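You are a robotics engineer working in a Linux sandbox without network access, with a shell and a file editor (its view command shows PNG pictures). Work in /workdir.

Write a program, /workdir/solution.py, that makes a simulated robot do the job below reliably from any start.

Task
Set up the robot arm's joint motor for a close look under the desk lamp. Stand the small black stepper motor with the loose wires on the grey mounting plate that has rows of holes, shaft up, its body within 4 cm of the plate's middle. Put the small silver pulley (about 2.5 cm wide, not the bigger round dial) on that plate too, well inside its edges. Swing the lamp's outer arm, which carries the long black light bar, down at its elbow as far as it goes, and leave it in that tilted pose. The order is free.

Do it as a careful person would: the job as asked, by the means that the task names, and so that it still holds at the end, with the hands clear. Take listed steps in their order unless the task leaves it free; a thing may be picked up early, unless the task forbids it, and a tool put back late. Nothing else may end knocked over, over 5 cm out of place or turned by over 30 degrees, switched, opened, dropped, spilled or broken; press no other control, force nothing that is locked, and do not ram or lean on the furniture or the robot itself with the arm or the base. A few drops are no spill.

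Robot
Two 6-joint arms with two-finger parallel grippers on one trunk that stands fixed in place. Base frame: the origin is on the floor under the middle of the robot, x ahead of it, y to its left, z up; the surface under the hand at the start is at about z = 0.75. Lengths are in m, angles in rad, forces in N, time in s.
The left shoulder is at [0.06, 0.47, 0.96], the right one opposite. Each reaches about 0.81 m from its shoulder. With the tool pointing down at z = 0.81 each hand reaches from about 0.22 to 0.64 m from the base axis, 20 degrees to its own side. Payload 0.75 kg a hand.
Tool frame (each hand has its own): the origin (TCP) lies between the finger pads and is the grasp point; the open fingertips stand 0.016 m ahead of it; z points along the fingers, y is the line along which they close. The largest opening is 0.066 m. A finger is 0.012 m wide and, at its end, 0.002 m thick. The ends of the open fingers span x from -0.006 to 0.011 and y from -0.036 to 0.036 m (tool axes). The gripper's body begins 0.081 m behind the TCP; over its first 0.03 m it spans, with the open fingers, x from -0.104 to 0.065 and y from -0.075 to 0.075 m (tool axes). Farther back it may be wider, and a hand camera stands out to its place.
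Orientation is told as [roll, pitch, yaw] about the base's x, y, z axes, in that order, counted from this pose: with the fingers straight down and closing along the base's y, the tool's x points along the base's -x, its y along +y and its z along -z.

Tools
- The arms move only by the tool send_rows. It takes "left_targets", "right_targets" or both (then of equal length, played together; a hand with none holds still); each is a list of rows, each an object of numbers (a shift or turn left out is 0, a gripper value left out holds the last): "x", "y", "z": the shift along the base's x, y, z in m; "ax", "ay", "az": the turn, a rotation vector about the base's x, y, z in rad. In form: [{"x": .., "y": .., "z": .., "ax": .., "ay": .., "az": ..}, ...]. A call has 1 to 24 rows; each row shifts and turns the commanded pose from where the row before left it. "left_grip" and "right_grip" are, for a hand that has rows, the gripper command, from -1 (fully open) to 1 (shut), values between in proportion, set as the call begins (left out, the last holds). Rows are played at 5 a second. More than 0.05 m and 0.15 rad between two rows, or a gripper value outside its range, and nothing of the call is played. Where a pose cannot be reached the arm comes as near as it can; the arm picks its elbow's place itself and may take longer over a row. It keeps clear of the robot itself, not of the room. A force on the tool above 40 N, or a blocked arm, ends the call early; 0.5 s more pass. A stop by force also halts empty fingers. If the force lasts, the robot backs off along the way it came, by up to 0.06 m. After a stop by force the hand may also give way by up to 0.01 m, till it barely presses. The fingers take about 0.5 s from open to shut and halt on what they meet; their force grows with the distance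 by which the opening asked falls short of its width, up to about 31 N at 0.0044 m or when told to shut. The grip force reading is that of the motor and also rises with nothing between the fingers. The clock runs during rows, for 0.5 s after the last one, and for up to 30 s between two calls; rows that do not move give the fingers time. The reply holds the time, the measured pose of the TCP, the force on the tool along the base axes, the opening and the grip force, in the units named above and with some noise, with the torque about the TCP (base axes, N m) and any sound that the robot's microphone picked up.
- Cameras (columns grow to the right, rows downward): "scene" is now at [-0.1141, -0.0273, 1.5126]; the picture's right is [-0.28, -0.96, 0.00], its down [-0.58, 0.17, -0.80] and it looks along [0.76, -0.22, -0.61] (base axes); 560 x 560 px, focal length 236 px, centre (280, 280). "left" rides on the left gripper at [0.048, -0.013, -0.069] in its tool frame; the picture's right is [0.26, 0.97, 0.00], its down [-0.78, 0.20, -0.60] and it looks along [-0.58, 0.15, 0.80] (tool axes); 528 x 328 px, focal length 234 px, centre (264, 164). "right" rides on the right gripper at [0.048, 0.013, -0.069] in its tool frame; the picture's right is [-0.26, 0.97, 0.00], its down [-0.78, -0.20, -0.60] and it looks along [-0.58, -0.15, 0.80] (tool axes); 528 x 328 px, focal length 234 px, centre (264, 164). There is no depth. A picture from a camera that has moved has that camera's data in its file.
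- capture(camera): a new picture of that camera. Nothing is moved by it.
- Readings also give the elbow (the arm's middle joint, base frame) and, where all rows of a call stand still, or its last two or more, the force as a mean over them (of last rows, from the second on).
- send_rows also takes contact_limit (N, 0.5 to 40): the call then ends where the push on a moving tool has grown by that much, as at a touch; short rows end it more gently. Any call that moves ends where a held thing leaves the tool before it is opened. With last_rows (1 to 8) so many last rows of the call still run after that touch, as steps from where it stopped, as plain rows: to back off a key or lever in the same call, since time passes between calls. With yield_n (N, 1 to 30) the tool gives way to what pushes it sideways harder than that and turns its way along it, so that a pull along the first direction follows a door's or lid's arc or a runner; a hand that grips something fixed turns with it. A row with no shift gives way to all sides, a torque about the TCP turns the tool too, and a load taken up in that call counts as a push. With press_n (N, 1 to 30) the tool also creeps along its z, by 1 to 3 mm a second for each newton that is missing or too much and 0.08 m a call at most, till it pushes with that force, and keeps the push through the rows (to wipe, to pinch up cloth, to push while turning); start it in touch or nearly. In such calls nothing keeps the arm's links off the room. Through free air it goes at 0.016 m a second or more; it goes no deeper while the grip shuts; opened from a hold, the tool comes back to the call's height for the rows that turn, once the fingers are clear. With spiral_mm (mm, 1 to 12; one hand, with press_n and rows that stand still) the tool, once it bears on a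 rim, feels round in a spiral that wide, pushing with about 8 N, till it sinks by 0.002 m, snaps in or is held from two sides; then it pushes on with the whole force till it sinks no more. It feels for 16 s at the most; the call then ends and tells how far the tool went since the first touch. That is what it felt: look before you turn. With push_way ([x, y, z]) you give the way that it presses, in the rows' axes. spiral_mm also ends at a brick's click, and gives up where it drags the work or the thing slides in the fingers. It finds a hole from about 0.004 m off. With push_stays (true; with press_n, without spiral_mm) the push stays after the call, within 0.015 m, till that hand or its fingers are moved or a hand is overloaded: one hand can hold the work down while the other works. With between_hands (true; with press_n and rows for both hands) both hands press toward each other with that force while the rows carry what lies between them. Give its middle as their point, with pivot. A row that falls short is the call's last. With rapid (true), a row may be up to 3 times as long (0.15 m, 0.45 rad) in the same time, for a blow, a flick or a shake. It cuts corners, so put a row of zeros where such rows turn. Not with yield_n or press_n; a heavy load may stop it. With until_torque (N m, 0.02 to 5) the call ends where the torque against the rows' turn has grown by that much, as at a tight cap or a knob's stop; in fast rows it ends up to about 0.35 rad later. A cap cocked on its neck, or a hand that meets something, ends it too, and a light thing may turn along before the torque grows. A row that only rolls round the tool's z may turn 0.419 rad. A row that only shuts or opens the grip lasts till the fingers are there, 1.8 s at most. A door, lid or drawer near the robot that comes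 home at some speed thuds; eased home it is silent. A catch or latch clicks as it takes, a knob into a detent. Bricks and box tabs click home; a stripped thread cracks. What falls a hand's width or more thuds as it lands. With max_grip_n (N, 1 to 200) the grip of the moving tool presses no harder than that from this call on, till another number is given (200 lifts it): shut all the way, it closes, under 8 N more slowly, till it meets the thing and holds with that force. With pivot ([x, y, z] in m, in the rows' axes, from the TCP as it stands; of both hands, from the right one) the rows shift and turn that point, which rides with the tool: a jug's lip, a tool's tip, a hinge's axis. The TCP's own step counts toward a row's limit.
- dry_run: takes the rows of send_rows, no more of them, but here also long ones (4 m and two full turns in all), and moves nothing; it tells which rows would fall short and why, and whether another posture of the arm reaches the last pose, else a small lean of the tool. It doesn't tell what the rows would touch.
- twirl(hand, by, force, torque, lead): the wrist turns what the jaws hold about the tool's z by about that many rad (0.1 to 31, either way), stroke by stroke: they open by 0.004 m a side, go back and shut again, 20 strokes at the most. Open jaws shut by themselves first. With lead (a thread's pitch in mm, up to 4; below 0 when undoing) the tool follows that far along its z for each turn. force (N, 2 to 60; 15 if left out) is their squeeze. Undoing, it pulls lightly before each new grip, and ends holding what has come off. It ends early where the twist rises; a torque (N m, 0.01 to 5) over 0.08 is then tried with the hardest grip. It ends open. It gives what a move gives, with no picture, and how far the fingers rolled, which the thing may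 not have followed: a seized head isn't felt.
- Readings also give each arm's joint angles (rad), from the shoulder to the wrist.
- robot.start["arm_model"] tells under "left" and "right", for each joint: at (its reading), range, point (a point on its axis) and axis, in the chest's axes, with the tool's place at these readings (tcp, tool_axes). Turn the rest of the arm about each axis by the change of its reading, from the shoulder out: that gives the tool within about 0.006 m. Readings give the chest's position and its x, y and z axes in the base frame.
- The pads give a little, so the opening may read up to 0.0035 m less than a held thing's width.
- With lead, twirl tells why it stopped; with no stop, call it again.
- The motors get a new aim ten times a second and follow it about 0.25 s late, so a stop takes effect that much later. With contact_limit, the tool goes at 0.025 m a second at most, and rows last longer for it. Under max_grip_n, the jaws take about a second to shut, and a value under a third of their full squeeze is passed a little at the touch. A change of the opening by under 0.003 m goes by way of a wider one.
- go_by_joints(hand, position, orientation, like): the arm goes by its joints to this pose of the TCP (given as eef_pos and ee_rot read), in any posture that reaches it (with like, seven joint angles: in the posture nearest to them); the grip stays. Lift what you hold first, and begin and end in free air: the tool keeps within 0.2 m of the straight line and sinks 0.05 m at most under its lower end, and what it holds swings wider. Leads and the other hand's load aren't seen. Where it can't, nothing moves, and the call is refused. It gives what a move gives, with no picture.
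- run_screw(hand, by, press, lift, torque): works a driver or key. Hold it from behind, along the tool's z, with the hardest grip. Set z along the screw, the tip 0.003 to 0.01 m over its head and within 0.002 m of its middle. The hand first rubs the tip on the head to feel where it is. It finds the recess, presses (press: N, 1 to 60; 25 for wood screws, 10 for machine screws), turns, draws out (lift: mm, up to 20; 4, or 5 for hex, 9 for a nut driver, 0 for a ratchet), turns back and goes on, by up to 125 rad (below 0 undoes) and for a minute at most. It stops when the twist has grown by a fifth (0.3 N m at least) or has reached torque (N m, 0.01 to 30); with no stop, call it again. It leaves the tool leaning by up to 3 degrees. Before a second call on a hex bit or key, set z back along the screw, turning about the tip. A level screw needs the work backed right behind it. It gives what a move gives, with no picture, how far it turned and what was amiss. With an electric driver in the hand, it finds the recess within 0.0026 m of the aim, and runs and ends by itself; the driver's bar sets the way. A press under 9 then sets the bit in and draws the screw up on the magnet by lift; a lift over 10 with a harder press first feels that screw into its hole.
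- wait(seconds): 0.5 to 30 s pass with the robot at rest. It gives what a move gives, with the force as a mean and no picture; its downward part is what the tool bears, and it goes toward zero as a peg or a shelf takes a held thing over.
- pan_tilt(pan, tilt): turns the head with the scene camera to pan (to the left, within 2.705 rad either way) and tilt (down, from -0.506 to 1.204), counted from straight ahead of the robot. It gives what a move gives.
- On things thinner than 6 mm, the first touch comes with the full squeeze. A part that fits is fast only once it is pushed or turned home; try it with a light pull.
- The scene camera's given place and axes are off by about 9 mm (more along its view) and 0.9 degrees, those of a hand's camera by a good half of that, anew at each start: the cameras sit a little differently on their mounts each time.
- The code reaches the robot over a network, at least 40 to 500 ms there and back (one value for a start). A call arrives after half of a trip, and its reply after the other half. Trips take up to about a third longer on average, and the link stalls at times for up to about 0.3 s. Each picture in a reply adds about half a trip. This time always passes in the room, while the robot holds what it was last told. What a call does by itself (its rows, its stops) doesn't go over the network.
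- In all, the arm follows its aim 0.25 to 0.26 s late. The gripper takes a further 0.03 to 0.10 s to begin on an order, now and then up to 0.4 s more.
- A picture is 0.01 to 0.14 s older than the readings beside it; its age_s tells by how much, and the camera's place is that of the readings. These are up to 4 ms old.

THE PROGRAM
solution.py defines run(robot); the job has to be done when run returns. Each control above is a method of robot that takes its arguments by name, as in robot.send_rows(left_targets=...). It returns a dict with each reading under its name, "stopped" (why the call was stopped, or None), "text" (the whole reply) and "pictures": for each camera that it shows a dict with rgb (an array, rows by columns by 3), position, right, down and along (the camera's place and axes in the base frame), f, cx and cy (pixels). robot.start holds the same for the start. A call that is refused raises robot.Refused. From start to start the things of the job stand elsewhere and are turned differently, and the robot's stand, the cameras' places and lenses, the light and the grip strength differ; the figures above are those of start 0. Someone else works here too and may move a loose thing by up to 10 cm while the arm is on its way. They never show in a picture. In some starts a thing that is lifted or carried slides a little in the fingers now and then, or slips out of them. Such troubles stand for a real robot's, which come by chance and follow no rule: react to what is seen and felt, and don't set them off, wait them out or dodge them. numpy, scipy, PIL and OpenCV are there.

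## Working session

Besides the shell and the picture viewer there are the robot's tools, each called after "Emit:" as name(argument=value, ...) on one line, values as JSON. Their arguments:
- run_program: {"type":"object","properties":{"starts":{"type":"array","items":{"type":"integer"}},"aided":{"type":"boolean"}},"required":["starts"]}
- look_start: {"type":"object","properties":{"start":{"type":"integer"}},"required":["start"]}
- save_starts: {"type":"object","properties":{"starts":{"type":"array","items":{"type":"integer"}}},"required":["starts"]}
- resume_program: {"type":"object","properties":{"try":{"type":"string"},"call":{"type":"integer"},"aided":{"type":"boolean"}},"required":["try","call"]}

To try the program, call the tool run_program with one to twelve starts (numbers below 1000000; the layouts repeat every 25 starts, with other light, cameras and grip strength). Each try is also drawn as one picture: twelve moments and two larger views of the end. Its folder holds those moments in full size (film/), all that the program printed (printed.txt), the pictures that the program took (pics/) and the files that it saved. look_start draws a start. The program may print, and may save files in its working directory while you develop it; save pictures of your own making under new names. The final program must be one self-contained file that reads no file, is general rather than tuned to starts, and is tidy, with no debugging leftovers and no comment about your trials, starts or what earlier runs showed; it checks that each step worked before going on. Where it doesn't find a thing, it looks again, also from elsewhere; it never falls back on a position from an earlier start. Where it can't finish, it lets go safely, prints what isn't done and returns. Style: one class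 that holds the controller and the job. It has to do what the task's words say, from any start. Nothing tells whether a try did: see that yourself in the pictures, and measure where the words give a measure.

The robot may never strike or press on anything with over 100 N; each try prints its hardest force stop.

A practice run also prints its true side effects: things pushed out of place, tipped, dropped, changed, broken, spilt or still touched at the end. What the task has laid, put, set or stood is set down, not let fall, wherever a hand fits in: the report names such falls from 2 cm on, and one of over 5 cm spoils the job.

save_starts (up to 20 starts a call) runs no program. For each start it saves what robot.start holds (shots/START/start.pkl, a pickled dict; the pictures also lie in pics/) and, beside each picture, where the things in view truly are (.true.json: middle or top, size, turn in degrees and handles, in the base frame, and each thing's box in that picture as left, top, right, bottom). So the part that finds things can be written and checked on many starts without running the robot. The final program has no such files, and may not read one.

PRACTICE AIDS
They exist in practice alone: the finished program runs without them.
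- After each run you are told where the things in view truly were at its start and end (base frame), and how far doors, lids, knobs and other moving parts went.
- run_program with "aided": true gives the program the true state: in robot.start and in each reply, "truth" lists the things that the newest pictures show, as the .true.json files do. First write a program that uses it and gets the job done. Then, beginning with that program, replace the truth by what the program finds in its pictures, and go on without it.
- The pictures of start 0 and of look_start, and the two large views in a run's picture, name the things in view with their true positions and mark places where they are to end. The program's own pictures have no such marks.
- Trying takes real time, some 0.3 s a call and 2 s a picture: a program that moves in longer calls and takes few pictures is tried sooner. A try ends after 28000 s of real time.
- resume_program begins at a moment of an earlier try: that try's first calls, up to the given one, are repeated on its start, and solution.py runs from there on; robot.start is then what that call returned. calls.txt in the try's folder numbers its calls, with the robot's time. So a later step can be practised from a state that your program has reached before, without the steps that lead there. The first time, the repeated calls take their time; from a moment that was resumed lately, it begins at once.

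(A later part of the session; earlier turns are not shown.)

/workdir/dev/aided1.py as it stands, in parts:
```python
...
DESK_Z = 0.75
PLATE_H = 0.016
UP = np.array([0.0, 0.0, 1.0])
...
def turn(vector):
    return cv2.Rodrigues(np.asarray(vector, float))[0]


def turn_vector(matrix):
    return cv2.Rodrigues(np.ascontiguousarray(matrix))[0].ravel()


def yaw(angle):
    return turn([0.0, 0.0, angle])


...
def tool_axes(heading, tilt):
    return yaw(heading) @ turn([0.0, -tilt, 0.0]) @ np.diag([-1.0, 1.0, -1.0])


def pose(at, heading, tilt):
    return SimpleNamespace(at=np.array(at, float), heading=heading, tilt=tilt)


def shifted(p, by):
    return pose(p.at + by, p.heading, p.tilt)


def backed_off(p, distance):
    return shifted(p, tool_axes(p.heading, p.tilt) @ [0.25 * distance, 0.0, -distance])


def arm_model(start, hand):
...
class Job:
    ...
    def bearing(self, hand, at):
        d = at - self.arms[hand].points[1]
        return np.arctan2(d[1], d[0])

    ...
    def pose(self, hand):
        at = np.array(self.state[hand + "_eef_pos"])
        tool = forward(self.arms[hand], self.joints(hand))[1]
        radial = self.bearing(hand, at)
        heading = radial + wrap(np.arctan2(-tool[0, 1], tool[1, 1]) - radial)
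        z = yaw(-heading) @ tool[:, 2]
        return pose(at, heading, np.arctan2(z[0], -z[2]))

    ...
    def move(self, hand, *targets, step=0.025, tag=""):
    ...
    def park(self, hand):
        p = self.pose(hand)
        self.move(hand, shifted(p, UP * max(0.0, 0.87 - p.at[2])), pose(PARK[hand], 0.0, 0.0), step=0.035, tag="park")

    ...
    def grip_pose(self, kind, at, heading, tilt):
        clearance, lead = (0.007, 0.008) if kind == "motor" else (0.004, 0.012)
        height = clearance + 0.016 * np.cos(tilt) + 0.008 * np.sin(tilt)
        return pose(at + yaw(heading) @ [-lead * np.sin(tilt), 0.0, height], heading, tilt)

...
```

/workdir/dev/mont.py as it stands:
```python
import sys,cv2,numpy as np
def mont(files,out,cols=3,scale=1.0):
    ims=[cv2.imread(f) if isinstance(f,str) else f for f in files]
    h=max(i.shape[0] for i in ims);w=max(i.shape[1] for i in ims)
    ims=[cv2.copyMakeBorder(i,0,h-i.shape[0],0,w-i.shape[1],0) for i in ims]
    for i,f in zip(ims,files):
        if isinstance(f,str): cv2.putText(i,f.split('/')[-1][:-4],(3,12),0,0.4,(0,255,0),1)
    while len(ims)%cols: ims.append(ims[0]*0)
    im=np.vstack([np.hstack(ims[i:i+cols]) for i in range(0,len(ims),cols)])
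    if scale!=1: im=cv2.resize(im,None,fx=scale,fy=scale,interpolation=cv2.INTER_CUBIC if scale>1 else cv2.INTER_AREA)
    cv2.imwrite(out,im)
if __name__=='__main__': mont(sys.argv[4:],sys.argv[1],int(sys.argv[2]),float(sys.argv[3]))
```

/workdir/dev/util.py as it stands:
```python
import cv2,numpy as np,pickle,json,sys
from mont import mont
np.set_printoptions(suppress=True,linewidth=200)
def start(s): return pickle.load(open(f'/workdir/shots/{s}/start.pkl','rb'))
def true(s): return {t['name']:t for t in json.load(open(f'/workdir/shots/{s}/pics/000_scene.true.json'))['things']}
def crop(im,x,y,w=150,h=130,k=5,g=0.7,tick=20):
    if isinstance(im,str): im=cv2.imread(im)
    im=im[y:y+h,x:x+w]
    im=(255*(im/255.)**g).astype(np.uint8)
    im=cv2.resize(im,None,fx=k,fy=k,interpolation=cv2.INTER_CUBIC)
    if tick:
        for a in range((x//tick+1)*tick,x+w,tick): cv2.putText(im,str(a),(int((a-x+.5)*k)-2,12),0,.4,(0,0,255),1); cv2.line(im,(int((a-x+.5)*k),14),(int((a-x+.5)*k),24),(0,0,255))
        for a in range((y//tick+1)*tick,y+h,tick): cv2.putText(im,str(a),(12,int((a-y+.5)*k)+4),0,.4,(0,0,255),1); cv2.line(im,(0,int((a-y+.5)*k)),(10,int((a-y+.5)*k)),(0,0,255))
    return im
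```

View /workdir/v/a.png

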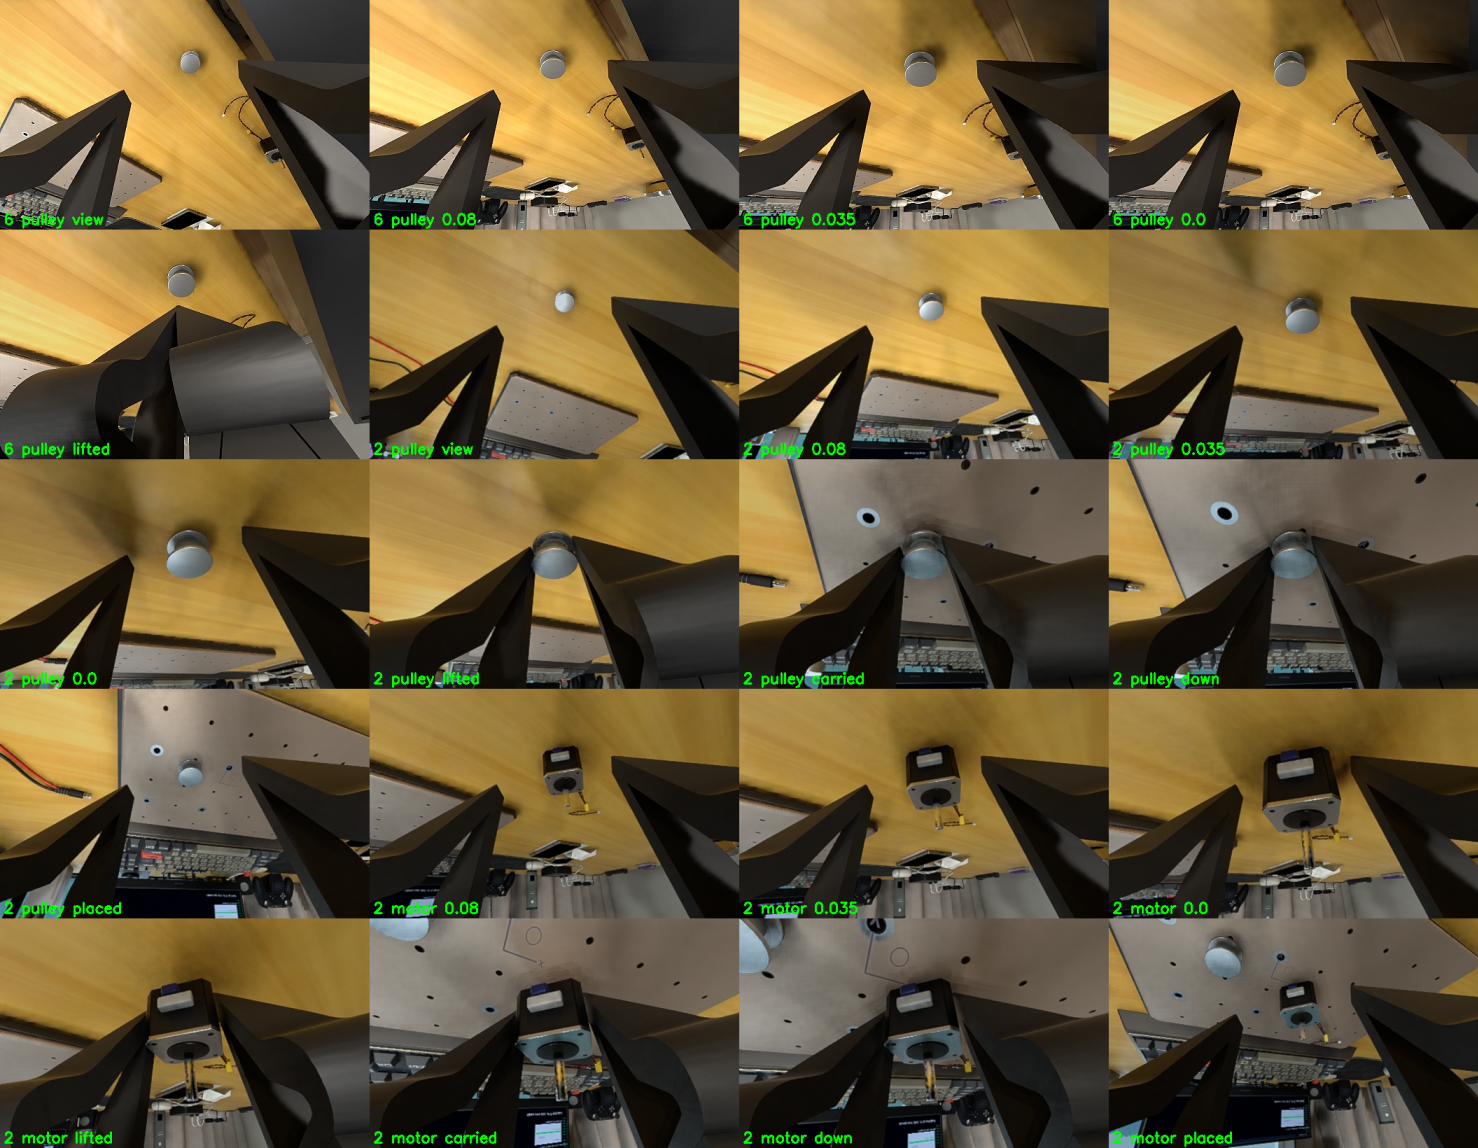

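```bash
cd /workdir; sed '/^def run(robot)/,$d' dev/aided1.py > solution.py; cat >> solution.py <<'EOF'
def run(robot):
    j=Job(robot); h='right'
    f=open('dbg.txt','w')
    import sys; sys.stdout=f
    j.park(h)
    u=np.array([.246,-.109,.75])
    g=j.grip_pose('pulley',u,1.1,.3)
    j.move(h,backed_off(g,.12))
    def dry(p):
        c=j.pose(h); R=tool_axes(p.heading,p.tilt)@tool_axes(c.heading,c.tilt).T
        up=shifted(p,UP*.1)
        v=np.r_[up.at-c.at,turn_vector(R)]
        return robot.dry_run(right_targets=[dict(zip(("x","y","z","ax","ay","az"),map(float,v)))]+[{'z':-.025}]*4)
    r=dry(g); print({k:v for k,v in r.items() if k not in('truth',)})
    for at in ([.246,-.109,.75],[.22,-.109,.75],[.22,0.,.75],[.22,-.25,.75],[.24,-.35,.75],[.22,-.45,.75],[.27,-.109,.75]):
      for dh in (0,-1.1,1.1,2.4):
        for t in (0,.3):
            at=np.array(at); r=dry(j.grip_pose('pulley',at,j.bearing(h,at)+dh,t)); print(at,dh,t,r['text'][:250].replace('\n',' | '))
    j.move(h,g,step=.012); print(j.state['text']); print([k for k in j.state])
    f.close(); sys.stdout=sys.__stdout__
EOF
```

```text
(no output)
```

Emit:
run_program(starts=[6])

```text
start 6: the program ran to its end; ended at 13 s after 60 calls; force stops 0; side effects: none; picture: runs/009_start6/film.png
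truly, at the start (base frame, m): stepper motor middle [0.244, 0.054, 0.766], turned -98.0 degrees; mounting plate top [0.576, -0.097, 0.766], turned -90.0 degrees; large pulley middle [0.246, -0.109, 0.757], turned -52.0 degrees; lamp head middle [0.509, -0.298, 1.253], turned to -25.0 degrees (shut -25.0, open 25.0); nut middle [0.325, -0.615, 0.754], turned -90.0 degrees; bolt middle [0.25, -0.62, 0.759], turned -10.0 degrees; washer middle [0.37, -0.62, 0.751], turned -90.0 degrees; steel parts dish middle [0.31, 0.66, 0.771], turned -90.0 degrees; upper door latch middle [0.679, -0.465, 0.934], turned to 0.0 degrees (shut 0.0, open 90.0); nut middle [0.335, -0.645, 0.754], turned -70.0 degrees; bolt middle [0.24, -0.655, 0.759], turned 7.0 degrees
truly, at the end (base frame, m): stepper motor middle [0.244, 0.054, 0.766], turned -98.0 degrees; mounting plate top [0.576, -0.097, 0.766], turned -90.0 degrees; large pulley middle [0.246, -0.109, 0.757], turned -52.0 degrees; lamp head middle [0.509, -0.298, 1.253], turned to -25.0 degrees (shut -25.0, open 25.0); motor shaft middle [0.239, 0.109, 0.793], turned to 0.0 degrees (shut 0.0, open 360.0); mounting plate middle [0.576, -0.097, 0.758], turned -90.0 degrees; steel parts dish middle [0.31, 0.66, 0.771], turned -90.0 degrees
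truly, parts that move: lamp head turns from -25 (shut) to 25 (open) degrees: -25 at the start, -25 to -25 on the way, -25 at the end; upper door latch turns from 0 (shut) to 90 (open) degrees: 0 at the start, 0 to 0 on the way, 0 at the end; test disc turns from 0 (shut) to 360 (open) degrees: -0 at the start, -0 to -0 on the way, -0 at the end; motor shaft turns from 0 (shut) to 360 (open) degrees: 0 at the start, 0 to 0 on the way, 0 at the end
```

```bash
cd /workdir; d=$(ls -d runs/* | tail -1); sed -n 3p $d/dbg.txt | cut -c1-1200; sed -n 4,59p $d/dbg.txt | cut -c1-130 | awk 'NR<=16 || NR%8<3'; sed -n '60,$p' $d/dbg.txt | grep -vE "^(left_|right_|chest|head)"
```

```text
{'stopped': None, 'text': "right hand would fall short: row 4, 5 (row 4: the arm would meet the robot's body; short by 0.003 m and 0.0 rad; no clear posture reaches the last pose from here; it does with the tool turned by [-0.227, 0.122, 0.0] rad about the base axes)", 'right hand would fall short': "row 4, 5 (row 4: the arm would meet the robot's body; short by 0.003 m and 0.0 rad; no clear posture reaches the last pose from here; it does with the tool turned by [-0.227, 0.122, 0.0] rad about the base axes)", 'pictures': {}}
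[ 0.246 -0.109  0.75 ] 0 0 every row is in reach
[ 0.246 -0.109  0.75 ] 0 0.3 right hand would fall short: row 4, 5 (row 4: the arm would meet the robot's body; short by 0.003 m a
[ 0.246 -0.109  0.75 ] -1.1 0 every row is in reach
[ 0.246 -0.109  0.75 ] -1.1 0.3 right hand would fall short: row 5 (row 5: the arm would meet the robot's body; short by 0.012 m a
[ 0.246 -0.109  0.75 ] 1.1 0 every row is in reach
[ 0.246 -0.109  0.75 ] 1.1 0.3 every row is in reach
[ 0.246 -0.109  0.75 ] 2.4 0 every row is in reach
[ 0.246 -0.109  0.75 ] 2.4 0.3 every row is in reach
[ 0.22  -0.109  0.75 ] 0 0 right hand would fall short: row 3, 4, 5 (row 3: the arm would meet the robot's body; short by 0.009 m 
[ 0.22  -0.109  0.75 ] 0 0.3 right hand would fall short: row 3, 4, 5 (row 3: the arm would meet the robot's body; short by 0.014 
[ 0.22  -0.109  0.75 ] -1.1 0 every row is in reach
[ 0.22  -0.109  0.75 ] -1.1 0.3 right hand would fall short: row 4, 5 (row 4: the arm would meet the robot's body; short by 0.003 
[ 0.22  -0.109  0.75 ] 1.1 0 right hand would fall short: row 4, 5 (row 4: the arm would meet the robot's body; short by 0.024 m a
[ 0.22  -0.109  0.75 ] 1.1 0.3 right hand would fall short: row 4, 5 (row 4: the arm would meet the robot's body; short by 0.006 m
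[ 0.22  -0.109  0.75 ] 2.4 0 right hand would fall short: row 5 (row 5: the arm would meet the robot's body; short by 0.021 m and 
[ 0.22  -0.109  0.75 ] 2.4 0.3 every row is in reach
[0.22 0.   0.75] 0 0 right hand would fall short: row 3, 4, 5 (row 3: the arm would meet the robot's body; short by 0.011 m and 0.
[0.22 0.   0.75] 0 0.3 right hand would fall short: row 3, 4, 5 (row 3: the arm would meet the robot's body; short by 0.015 m and 
[0.22 0.   0.75] 2.4 0.3 every row is in reach
[ 0.22 -0.25  0.75] 0 0 right hand would fall short: row 3, 4, 5 (row 3: the arm would meet the robot's body; short by 0.005 m and
[ 0.22 -0.25  0.75] 0 0.3 right hand would fall short: row 3, 4, 5 (row 3: the arm would meet the robot's body; short by 0.011 m a
[ 0.22 -0.25  0.75] 2.4 0.3 every row is in reach
[ 0.24 -0.35  0.75] 0 0 every row is in reach
[ 0.24 -0.35  0.75] 0 0.3 right hand would fall short: row 4, 5 (row 4: the arm would meet the robot's body; short by 0.004 m and 
[ 0.24 -0.35  0.75] 2.4 0.3 every row is in reach
[ 0.22 -0.45  0.75] 0 0 right hand would fall short: row 4, 5 (row 4: the arm would meet the robot's body; short by 0.022 m and 0.
[ 0.22 -0.45  0.75] 0 0.3 right hand would fall short: row 2, 3, 4, 5 (row 2: the arm would meet the robot's body; short by 0.013 
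[ 0.22 -0.45  0.75] 2.4 0.3 every row is in reach
[ 0.27  -0.109  0.75 ] 0 0 every row is in reach
[ 0.27  -0.109  0.75 ] 0 0.3 every row is in reach
[ 0.27  -0.109  0.75 ] 2.4 0.3 every row is in reach
         r 13.4 [ 0.244 -0.112  0.772] e [-10.4 -21.2  44.8] F [-3.7, -10.9, 8.4] 0.0655 [ 1.1   0.23  2.22 -0.02  0.39  0.01]
t: 13.4
right hand out of reach, approached as far as the arm can: row 7 (row 7: the arm would meet the robot's body; short by 0.012 m and 0.0 rad)
right joints allow a turn about the tool's z of: [1.92, 0.0]
['stopped', 'text', 't', 'left_eef_pos', 'left_ee_rot', 'left_force', 'left_moment', 'left_opening', 'left_grip_force', 'left_joint angles', 'left_elbow', 'right_eef_pos', 'right_ee_rot', 'right_force', 'right_moment', 'right_opening', 'right_grip_force', 'right_joint angles', 'right_elbow', 'chest position', 'chest axes', 'head pan, tilt', 'pictures', 'arm_model', "right joints allow a turn about the tool's z of", 'right hand out of reach, approached as far as the arm can']
```

```bash
cd /workdir/dev; cat > vis.py <<'EOF'
from types import SimpleNamespace
import cv2
import numpy as np
from aided1 import turn, yaw, wrap, UP, DESK_Z, PLATE_H


def view_of(picture, shift=(0.0, 0.0, 0.0)):
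    lab = cv2.cvtColor(picture["rgb"].astype(np.float32) / 255, cv2.COLOR_RGB2Lab)
    return SimpleNamespace(rgb=picture["rgb"], lab=cv2.GaussianBlur(lab, (0, 0), 0.7), free=np.ones(lab.shape[:2], np.float32),
                           at=np.array(picture["position"], float) + shift,
                           axes=np.array([picture["right"], picture["down"], picture["along"]], float).T,
                           f=picture["f"], centre=np.array([picture["cx"], picture["cy"]]) - 0.5)


def project(view, points):
    local = (points - view.at) @ view.axes
    return view.f * local[..., :2] / np.maximum(local[..., 2:], 1e-3) + view.centre


def ray(view, pixel):
    d = view.axes @ np.r_[(np.asarray(pixel) - view.centre) / view.f, 1.0]
    return d / np.linalg.norm(d)


def on_level(view, pixel, z):
    d = ray(view, pixel)
    return view.at + d * (z - view.at[2]) / d[2]


def sample(image, pixels):
    pixels = np.atleast_3d(pixels[..., 0]).astype(np.float32)[..., 0], np.atleast_3d(pixels[..., 1]).astype(np.float32)[..., 0]
    return cv2.remap(image, *pixels, cv2.INTER_LINEAR)


def prism(outline, low, high):
    return np.array([(x, y, z) for z in (low, high) for x, y in outline])


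def box(x, y, z):
    return prism([(a, b) for a in x for b in y], *z)


def circle(radius, count=24, at=(0.0, 0.0)):
    a = np.arange(count) * 2 * np.pi / count
    return np.c_[np.cos(a), np.sin(a)] * radius + at


def octagon(half_x, half_y, cut):
    return [(sx * (half_x - cx), sy * (half_y - cy)) for sx in (1, -1) for sy in (1, -1) for cx, cy in ((cut, 0), (0, cut))]


def place(points, state):
    return points @ (turn([state[4], state[5], 0.0]) @ yaw(state[3])).T + state[:3]


def outline(view, parts, state, spacing=3.0):
    """Visible outline points (model frame) and their outward normals (picture); earlier parts hide later ones."""
    points, normals, hulls = [], [], []
    for part in parts:
        pixels = project(view, place(part, state))
        order = cv2.convexHull(pixels.astype(np.float32), returnPoints=False).ravel()
        a, edge = pixels[order], np.roll(pixels[order], -1, 0) - pixels[order]
        length = np.linalg.norm(edge, axis=1) + 1e-9
        out = np.c_[edge[:, 1], -edge[:, 0]] / length[:, None]
        ends = np.cumsum(length)
        along = np.linspace(0, ends[-1], int(np.clip(ends[-1] / spacing, 8, 400)), endpoint=False) + 0.5
        k = np.minimum(np.searchsorted(ends, along), len(order) - 1)
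        s = (1 - (ends[k] - along) / length[k])[:, None]
        p = part[order[k]] * (1 - s) + part[np.roll(order, -1)[k]] * s
        px = project(view, place(p, state))
        keep = sample(view.free, px[None])[0] > 0.99
        for corner, side in hulls:
            keep &= ((px[:, None] - corner) * side).sum(2).max(1) > 1.0
        hulls.append((a, out))
        points.append(p[keep])
        normals.append(out[k][keep])
    return np.vstack(points), np.vstack(normals)


def edges_across(view, pixels, normals, reach, contrast):
    t = np.arange(-reach - 1.5, reach + 1.6, 0.5)
    profile = sample(view.lab, pixels[:, None] + t[:, None] * normals[:, None])
    step = np.linalg.norm(profile[:, 4:] - profile[:, :-4], axis=2)
    a, b, c = step[:, :-2], step[:, 1:-1], step[:, 2:]
    peak = (b > a) & (b >= c)
    offset = t[3:-3] + np.clip(0.25 * (a - c) / np.minimum(a - 2 * b + c, -1e-6), -0.25, 0.25)
    return offset, peak * b ** 2 / (b ** 2 + contrast ** 2)


def fit(views, parts, state, prior, spread, widths=(4, 3, 2, 1.5, 1, 1, 0.8, 0.8), contrast=9.0):
    state = np.array(state, float)
    for width in widths:
        rows, misses, support = [np.diag(1 / spread)], [(prior - state) / spread], []
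        for view in views:
            points, normals = outline(view, parts, state)
            if len(points) < 8:
                return state, 0.0
            pixels = project(view, place(points, state))
            offset, strength = edges_across(view, pixels, normals, np.ceil(2.5 * width), contrast)
            belief = strength * np.exp(-0.5 * (offset / width) ** 2)
            total = belief.sum(1) + 1e-9
            weight = np.sqrt(total / (total + 0.15)) / (2 * width)
            slopes = np.array([((project(view, place(points, state + d)) - pixels) * normals).sum(1) / 1e-5
                               for d in 1e-5 * np.eye(6)]).T
            rows.append(slopes * weight[:, None])
            misses.append((belief * offset).sum(1) / total * weight)
            support.append(belief.max(1))
        state += np.linalg.lstsq(np.vstack(rows), np.concatenate(misses), rcond=None)[0]
    return state, np.concatenate(support).mean()


def draw(view, parts, state, im=None, k=1, colour=(0, 255, 0)):
    im = cv2.resize(view.rgb[..., ::-1], None, fx=k, fy=k, interpolation=cv2.INTER_CUBIC) if im is None else im
    p, n = outline(view, parts, state)
    for x, y in project(view, place(p, state)):
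        cv2.circle(im, (int(round(((x + .5) * k - .5) * 8)), int(round(((y + .5) * k - .5) * 8))), 6, colour, -1, cv2.LINE_AA, 3)
    return im
EOF
cat > fing.py <<'EOF'
from util import *
from vis import *
import aided1 as A
# back-project hand-picked finger corners (start 0) on the inner faces
for h,pts in (('left',{-1:[(180,99),(178.5,120),(141,189),(120,104),(120,127)],1:[(330,136.5),(322,154),(328,189),(384,167),(380,183)]}),('right',{-1:[(180.5,147),(190,164),(185,199),(135,173)],1:[(324.5,113),(326.5,133),(357,199),(393,125),(393,162)]})):
    st=start(0); v=view_of(st['pictures'][h]); arm=A.arm_model(st,h); R=arm.tool; p=np.array(st[h+'_eef_pos'])
    o=(v.at-p)@R; print(h,o.round(4))
    for sg,l in pts.items():
        for px in l:
            d=ray(v,px)@R; print(sg,px,(1000*(o+d*(sg*.033-o[1])/d[1])).round(1), 'dir',(d/d[2]).round(3))
EOF
python3 fing.py
```

```text
left [ 0.048  -0.0133 -0.0697]
-1 (180, 99) [ 11.7 -33.    7.7] dir [-0.47  -0.255  1.   ]
-1 (178.5, 120) [  3.8 -33.    7.2] dir [-0.575 -0.257  1.   ]
-1 (141, 189) [  0.3 -33.  -25.4] dir [-1.077 -0.446  1.   ]
-1 (120, 104) [ 26.4 -33.  -31.2] dir [-0.562 -0.513  1.   ]
-1 (120, 127) [ 22.3 -33.  -32. ] dir [-0.684 -0.524  1.   ]
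1 (330, 136.5) [ 0.6 33.  30. ] dir [-0.476  0.464  1.   ]
1 (322, 154) [-9.6 33.  29.2] dir [-0.583  0.468  1.   ]
1 (328, 189) [-13.8  33.    7.5] dir [-0.801  0.6    1.   ]
1 (384, 167) [ 15.7  33.  -13.5] dir [-0.576  0.824  1.   ]
1 (380, 183) [ 11.5  33.  -16.2] dir [-0.683  0.866  1.   ]
right [ 0.0475  0.0129 -0.0703]
-1 (180.5, 147) [  6.1 -33.   10.6] dir [-0.511 -0.568  1.   ]
-1 (190, 164) [ -2.8 -33.   10.5] dir [-0.621 -0.568  1.   ]
-1 (185, 199) [ -7.7 -33.   -5.7] dir [-0.854 -0.711  1.   ]
-1 (135, 173) [ 16.3 -33.  -18.5] dir [-0.601 -0.886  1.   ]
1 (324.5, 113) [-19.   33.   59.7] dir [-0.511  0.155  1.   ]
1 (326.5, 133) [-33.8  33.   61.1] dir [-0.618  0.153  1.   ]
1 (357, 199) [-31.5  33.    0.4] dir [-1.118  0.284  1.   ]
1 (393, 125) [ 18.9  33.  -26.8] dir [-0.656  0.462  1.   ]
1 (393, 162) [ 10.1  33.  -28.1] dir [-0.884  0.475  1.   ]
```

```bash
cd /workdir; ls; ls dev runs; cat dev/aided1.py
```

```text
dev
pics
runs
shots
solution.py
start0
v
dev:
aided1.py
an1.py
an2.py
an3.py
base.py
ctl.py
ctl2.py
fing.py
fit1.py
kin.py
mont.py
plantest.py
util.py
vis.py

runs:
002_start1
004_start0
005_start0
006_start0
007_start0
008_start1
008_start15
008_start17
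008_start2
008_start3
008_start6
009_start6
import pickle
from types import SimpleNamespace
import cv2
import numpy as np

DESK_Z = 0.75
PLATE_H = 0.016
UP = np.array([0.0, 0.0, 1.0])
PARK = {"left": np.array([0.27, 0.50, 0.98]), "right": np.array([0.27, -0.50, 0.98])}
LAG_BACK = np.array([4, 36, 26, 5, 0, 5]) * 1e-3
LAG_FORTH = np.array([-4, -3, 7, -5, -13, -5]) * 1e-3
LAG_RATE = np.array([2, 6, 3, 1, 2, 1])
JOINTS = [0, 1, 3, 4, 5, 6]


def turn(vector):
    return cv2.Rodrigues(np.asarray(vector, float))[0]


def turn_vector(matrix):
    return cv2.Rodrigues(np.ascontiguousarray(matrix))[0].ravel()


def yaw(angle):
    return turn([0.0, 0.0, angle])


def wrap(angle):
    return (angle + np.pi) % (2 * np.pi) - np.pi


def tool_axes(heading, tilt):
    return yaw(heading) @ turn([0.0, -tilt, 0.0]) @ np.diag([-1.0, 1.0, -1.0])


def pose(at, heading, tilt):
    return SimpleNamespace(at=np.array(at, float), heading=heading, tilt=tilt)


def shifted(p, by):
    return pose(p.at + by, p.heading, p.tilt)


def backed_off(p, distance):
    return shifted(p, tool_axes(p.heading, p.tilt) @ [0.25 * distance, 0.0, -distance])


def arm_model(start, hand):
    model, chest = start["arm_model"][hand], np.array(start["chest position"])
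    axes = np.array(model["axis"])[JOINTS]
    u, _, vt = np.linalg.svd(np.array(model["tool_axes"]).T)
    return SimpleNamespace(at=np.array(model["at"])[JOINTS], range=np.array(model["range"])[JOINTS],
                           points=np.array(model["point"])[JOINTS] + chest,
                           axes=axes / np.linalg.norm(axes, axis=1, keepdims=True),
                           tcp=np.array(model["tcp"]) + chest, tool=u @ vt)


def forward(arm, q):
    rot, shift, points, axes = np.eye(3), np.zeros(3), [], []
    for point, axis, angle in zip(arm.points, arm.axes, q - arm.at):
        points.append(rot @ point + shift)
        axes.append(rot @ axis)
        step = turn(axes[-1] * angle)
        rot, shift = step @ rot, step @ (shift - points[-1]) + points[-1]
    tcp, axes = rot @ arm.tcp + shift, np.array(axes)
    return tcp, rot @ arm.tool, np.vstack([np.cross(axes, tcp - np.array(points)).T, axes.T])


def inverse(arm, target, q):
    axes = tool_axes(target.heading, target.tilt)
    for _ in range(25):
        tcp, tool, jacobian = forward(arm, q)
        miss = np.r_[target.at - tcp, turn_vector(axes @ tool.T)]
        if np.abs(miss).max() < 5e-5:
            return q
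        step = np.linalg.solve(jacobian.T @ jacobian + 1e-6 * np.eye(6), jacobian.T @ miss)
        q = q + step * min(1.0, 0.3 / np.abs(step).max())
    return None


def joint_path(arm, q, poses, step=0.025, margin=0.0):
    path = []
    for a, b in zip(poses, poses[1:]):
        swing = np.hypot(b.heading - a.heading, b.tilt - a.tilt)
        count = int(max(np.linalg.norm(b.at - a.at) / step, swing / (4 * step))) + 1
        for s in np.arange(1, count + 1) / count:
            before = q
            q = inverse(arm, pose(a.at + s * (b.at - a.at), a.heading + s * (b.heading - a.heading),
                                  a.tilt + s * (b.tilt - a.tilt)), q)
            if q is None or np.abs(q - before).max() > 0.3 + 12 * step:
                return None
            room = np.minimum(q - arm.range[:, 0], arm.range[:, 1] - q).min()
            if room < margin or q[2] < 0.3 + 3 * margin or abs(q[4]) < 0.05 + 2 * margin:
                return None
            path.append(q)
    return path


class Job:
    def __init__(self, robot):
        self.robot = robot
        self.state = dict(robot.start)
        self.arms = {hand: arm_model(robot.start, hand) for hand in PARK}
        self.lag = {hand: np.array([0, 2, 7, 0, 0, 0]) * 1e-3 for hand in PARK}
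        self.log = []
        self.T = {}
        self.note(robot.start)

    def note(self, rep):
        for t in rep.get("truth") or []:
            if not (t["name"] == "mounting plate" and "top" not in t):
                self.T[t["name"]] = t

    def look(self, camera, tag=""):
        rep = self.robot.capture(camera=camera)
        self.note(rep)
        self.log.append(dict(tag=tag, camera=camera, pic=rep["pictures"][camera],
                             state={k: v for k, v in self.state.items() if k not in ("pictures", "truth", "text", "arm_model")},
                             truth={k: self.T[k] for k in ("stepper motor", "large pulley", "mounting plate", "lamp head")}))

    def joints(self, hand):
        return np.array(self.state[hand + "_joint angles"])[JOINTS]

    def bearing(self, hand, at):
        d = at - self.arms[hand].points[1]
        return np.arctan2(d[1], d[0])

    def distance(self, hand, at):
        return np.linalg.norm((at - self.arms[hand].points[1])[:2])

    def pose(self, hand):
        at = np.array(self.state[hand + "_eef_pos"])
        tool = forward(self.arms[hand], self.joints(hand))[1]
        radial = self.bearing(hand, at)
        heading = radial + wrap(np.arctan2(-tool[0, 1], tool[1, 1]) - radial)
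        z = yaw(-heading) @ tool[:, 2]
        return pose(at, heading, np.arctan2(z[0], -z[2]))

    def send(self, hand, steps, **options):
        rows = []
        for v in steps:
            count = int(max(np.linalg.norm(v[:3]) / 0.049, np.linalg.norm(v[3:]) / 0.149)) + 1
            rows += [dict(zip(("x", "y", "z", "ax", "ay", "az"), map(float, v / count)))] * count
        for first in range(0, len(rows), 24):
            self.state.update(self.robot.send_rows(**{hand + "_targets": rows[first:first + 24]}, **options))
            if self.state["stopped"]:
                print("STOP", self.state["t"], self.state["stopped"])
                return False
        return True

    def move(self, hand, *targets, step=0.025, tag=""):
        arm, q = self.arms[hand], self.joints(hand)
        path = joint_path(arm, q, [self.pose(hand), *targets], step)
        if path is None:
            raise RuntimeError(f"no path {hand} {targets}")
        lag, steps = self.lag[hand], []
        command = forward(arm, q - lag)
        for before, after in zip([q] + path, path):
            lag = np.clip(lag - LAG_RATE * (after - before), LAG_FORTH, LAG_BACK)
            aim = forward(arm, after - lag)
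            steps.append(np.r_[aim[0] - command[0], turn_vector(aim[1] @ command[1].T)])
            command = aim
        done = self.send(hand, steps)
        reached = self.joints(hand)
        stuck = np.clip(lag + reached - path[-1], LAG_FORTH, LAG_BACK)
        self.lag[hand] = np.where(reached - q > 0.004, LAG_FORTH, np.where(reached - q < -0.004, LAG_BACK, stuck))
        if len(path) > 4:
            self.lag[hand] = lag
        self.say(hand, tag, targets[-1].at)
        return done

    def say(self, h, tag, at):
        s = self.state
        print(tag.ljust(8), h[0], s["t"], np.round(at, 3), "e", np.round(1000 * (s[h + "_eef_pos"] - at), 1), "F", s[h + "_force"], s[h + "_opening"], self.joints(h).round(2))

    def grip(self, hand, value):
        self.send(hand, [np.zeros(6)] * 3, **{hand + "_grip": value})
        return self.state[hand + "_opening"]

    def park(self, hand):
        p = self.pose(hand)
        self.move(hand, shifted(p, UP * max(0.0, 0.87 - p.at[2])), pose(PARK[hand], 0.0, 0.0), step=0.035, tag="park")

    def reaches(self, hand, *poses):
        arm, home = self.arms[hand], pose(PARK[hand], 0.0, 0.0)
        return joint_path(arm, inverse(arm, home, arm.at), [home, *poses], 0.05, 0.06) is not None

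    # ---- truth
    def thing(self, kind):
        if kind == "motor":
            m = self.T["stepper motor"]
            at = np.array(m["centre"]) + yaw(np.radians(m["yaw"] - 1)) @ [-0.053, -0.014, 0]
            return SimpleNamespace(kind=kind, at=np.r_[at[:2], m["foot_top_z"][0]], yaw=np.radians(m["yaw"]), tilt=m["tilt"])
        m = self.T["large pulley"]
        return SimpleNamespace(kind=kind, at=np.r_[m["centre"][:2], m["foot_top_z"][0]], yaw=0.0, tilt=m["tilt"])

    def grip_pose(self, kind, at, heading, tilt):
        clearance, lead = (0.007, 0.008) if kind == "motor" else (0.004, 0.012)
        height = clearance + 0.016 * np.cos(tilt) + 0.008 * np.sin(tilt)
        return pose(at + yaw(heading) @ [-lead * np.sin(tilt), 0.0, height], heading, tilt)

    def route(self, hand, kind, a, b):
        high = DESK_Z + (0.03 if max(a.at[2], b.at[2]) > DESK_Z + 0.033 else 0.03)
        return high

    def plan(self, t):
        P = np.array(self.T["mounting plate"]["top"])
        goal = P + ([-0.005, -0.003, 0] if t.kind == "motor" else [-0.025, -0.075, 0])
        options = []
        radial = self.bearing("right", t.at)
        if t.kind == "pulley":
            for tilt in (0.3, 0.4):
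                for pick_tilt in (tilt, 0.2, 0.1, 0.0):
                    options.append(("right", radial, pick_tilt, goal, self.bearing("right", goal), tilt))
        else:
            heading = radial + wrap(t.yaw - radial)
            if abs(heading - radial) < 0.9:
                for tilt in (0.45, 0.5, 0.55, 0.6):
                    options.append(("right", heading, tilt, goal, self.bearing("right", goal) + 0.05, tilt))
            relay = np.array([min(0.41, P[0] - 0.19), 0.04, DESK_Z])
            for tilt in (0.0, 0.15, 0.3, 0.45, 0.6):
                for hand in sorted(PARK, key=lambda h: self.distance(h, t.at)):
                    found = []
                    for flip in (0.0, np.pi):
                        r0, r1 = self.bearing(hand, t.at), self.bearing(hand, relay)
                        h0, h1 = r0 + wrap(t.yaw + flip - r0), r1 + wrap(self.bearing("right", relay) + flip - r1)
                        found.append((max(abs(h0 - r0), abs(h1 - r1)) + 0.3 * abs(h1 - h0), (hand, h0, tilt, relay, h1, tilt)))
                    options += [o for _, o in sorted(found, key=lambda f: f[0])]
        for hand, h0, t0, to, h1, t1 in options:
            a, b = self.grip_pose(t.kind, t.at, h0, t0), self.grip_pose(t.kind, to, h1, t1)
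            if self.reaches(hand, backed_off(a, 0.08), a, shifted(a, 0.03 * UP), shifted(b, 0.02 * UP), shifted(b, -0.01 * UP), backed_off(b, 0.08)):
                print("PLAN", t.kind, hand, np.round([h0, t0, h1, t1], 2), to.round(3))
                return SimpleNamespace(hand=hand, pick=a, to=to, place=b, final=to is goal, yaw=t.yaw)
        raise RuntimeError("no plan")

    def inspect(self, kind):
        t = self.thing(kind)
        hand = min(PARK, key=lambda h: self.distance(h, t.at) - (0.1 if h == "right" and kind == "pulley" else 0))
        for tilt in (0.0, 0.15, 0.3, 0.45, 0.6):
            view = backed_off(pose(t.at + 0.02 * UP, self.bearing(hand, t.at), tilt), 0.13)
            if self.reaches(hand, view):
                break
        self.use(hand)
        self.move(hand, view, step=0.035, tag="view")
        self.look(hand, kind + " view")
        return self.thing(kind)

    def use(self, hand):
        other = "left" if hand == "right" else "right"
        if np.linalg.norm(self.pose(other).at - PARK[other]) > 0.05:
            self.park(other)

    def transfer(self, kind, t):
        plan = self.plan(t)
        hand = plan.hand
        self.use(hand)
        for back in (0.08, 0.035, 0.008, 0.0):
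            g = self.grip_pose(kind, t.at, plan.pick.heading + wrap(t.yaw - plan.yaw), plan.pick.tilt)
            self.move(hand, backed_off(g, back), step=0.03 if back > 0.05 else 0.012, tag=f"in{back}")
            if back == 0.008:
                continue
            self.look(hand, f"{kind} {back}")
            now = self.thing(kind)
            if np.linalg.norm(now.at - t.at) > 0.01:
                print("MOVED", back, now.at - t.at)
                self.move(hand, backed_off(g, 0.1))
                return False
        print("opening", self.grip(hand, 1.0))
        held = self.pose(hand)
        above = held.at[2] - t.at[2]
        z = DESK_Z + 0.03 + above + max(0, t.at[2] - DESK_Z) * 0.3
        ok = self.move(hand, shifted(held, UP * (z - held.at[2])), step=0.01, tag="lift")
        self.look(hand, kind + " lifted")
        print("   truth z", self.thing(kind).at[2], self.thing(kind).tilt)
        b = plan.place
        ok = ok and self.move(hand, pose(np.r_[b.at[:2], z], b.heading, b.tilt), step=0.015, tag="carry")
        self.look(hand, kind + " carried")
        print("   truth z", self.thing(kind).at[2], self.thing(kind).tilt)
        if ok and self.state[hand + "_opening"] > 0.01:
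            self.move(hand, pose(np.r_[b.at[:2], plan.to[2] + above + 0.006], b.heading, b.tilt), step=0.006, tag="lower")
            p0 = self.pose(hand)
            for i in range(1, 12):
                self.send(hand, [np.array([0, 0, -0.003, 0, 0, 0]), np.zeros(6)])
                self.say(hand, "feel", p0.at - 0.003 * i * UP)
                excess = self.pose(hand).at[2] - (p0.at[2] - 0.003 * i)
                if excess > 0.007:
                    break
            self.send(hand, [np.array([0, 0, excess, 0, 0, 0])])
            self.look(hand, kind + " down")
            print("   truth z", self.thing(kind).at[2], self.thing(kind).tilt, "expected", plan.to[2] + above, self.pose(hand).at[2])
        self.grip(hand, -1.0)
        self.move(hand, backed_off(self.pose(hand), 0.08), step=0.015, tag="out")
        self.look(hand, kind + " placed")
        now = self.thing(kind)
        print("RESULT", kind, now.at - plan.to, now.tilt)
        return ok and plan.final

    def lamp(self):
        L = self.T["lamp head"]
        pv, b = np.array(L["pivot"]), np.array(L["handles"][0]) + [0, 0.01, 0]
        h = "right"
        self.move(h, pose(b + [-0.2, -0.05, -0.1], 0.3, 0.5), pose(b + [-0.12, 0, -0.01], 0.0, 1.0), step=0.035, tag="lamp1"); self.look(h, "lamp view1")
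        self.move(h, pose(b + [-0.10, 0, 0.05], 0.0, 1.0), tag="lamp2"); self.look(h, "lamp view2")
        self.move(h, pose(b + [-0.05, 0, 0.06], 0.0, 1.2), pose(b + [0.01, 0, 0.05], 0.0, 1.25), tag="lamp3"); self.look(h, "lamp over")
        off = np.array([0.01, 0, 0.018])
        def arc(a): return pose(pv + turn([0, -a, 0]) @ (b - pv) + off, 0.0, 1.25 + 0.37 * max(a, 0))
        def angle():
            d = self.pose(h).at - off - pv
            return np.arctan2(-d[2], -d[0]) - np.arctan2(pv[2] - b[2], pv[0] - b[0])
        self.move(h, *[arc(a) for a in np.radians(np.arange(-4, 38, 2))], step=0.01, tag="arc")
        hist = [angle()]
        for i in range(30):
            if not self.move(h, arc(angle() + np.radians(1)), tag=f"a{np.degrees(angle()):.1f}"):
                break
            hist.append(angle())
            if len(hist) > 3 and hist[-1] - hist[-4] < np.radians(0.9):
                break
        self.look(h, "lamp down")
        p = self.pose(h)
        self.move(h, shifted(p, [-0.025, 0, 0.025]), shifted(p, [-0.15, 0, 0.04]), tag="away")
        self.look(h, "lamp left")
        self.move(h, pose(PARK[h] + [0, 0, 0.08], 0, 0.3))
        self.park(h)

    def run(self):
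        for h in PARK:
            self.park(h)
        self.look("scene", "survey")
        for kind in ("pulley", "motor"):
            for i in range(5):
                if self.transfer(kind, self.inspect(kind)):
                    break
            for h in PARK:
                self.use(h)
            self.look("scene", "after " + kind)
        self.lamp()
        self.look("scene", "end")


def run(robot):
    job = Job(robot)
    try:
        job.run()
    finally:
        pickle.dump(job.log, open("log.pkl", "wb"))
        print("\n" * 3)
```

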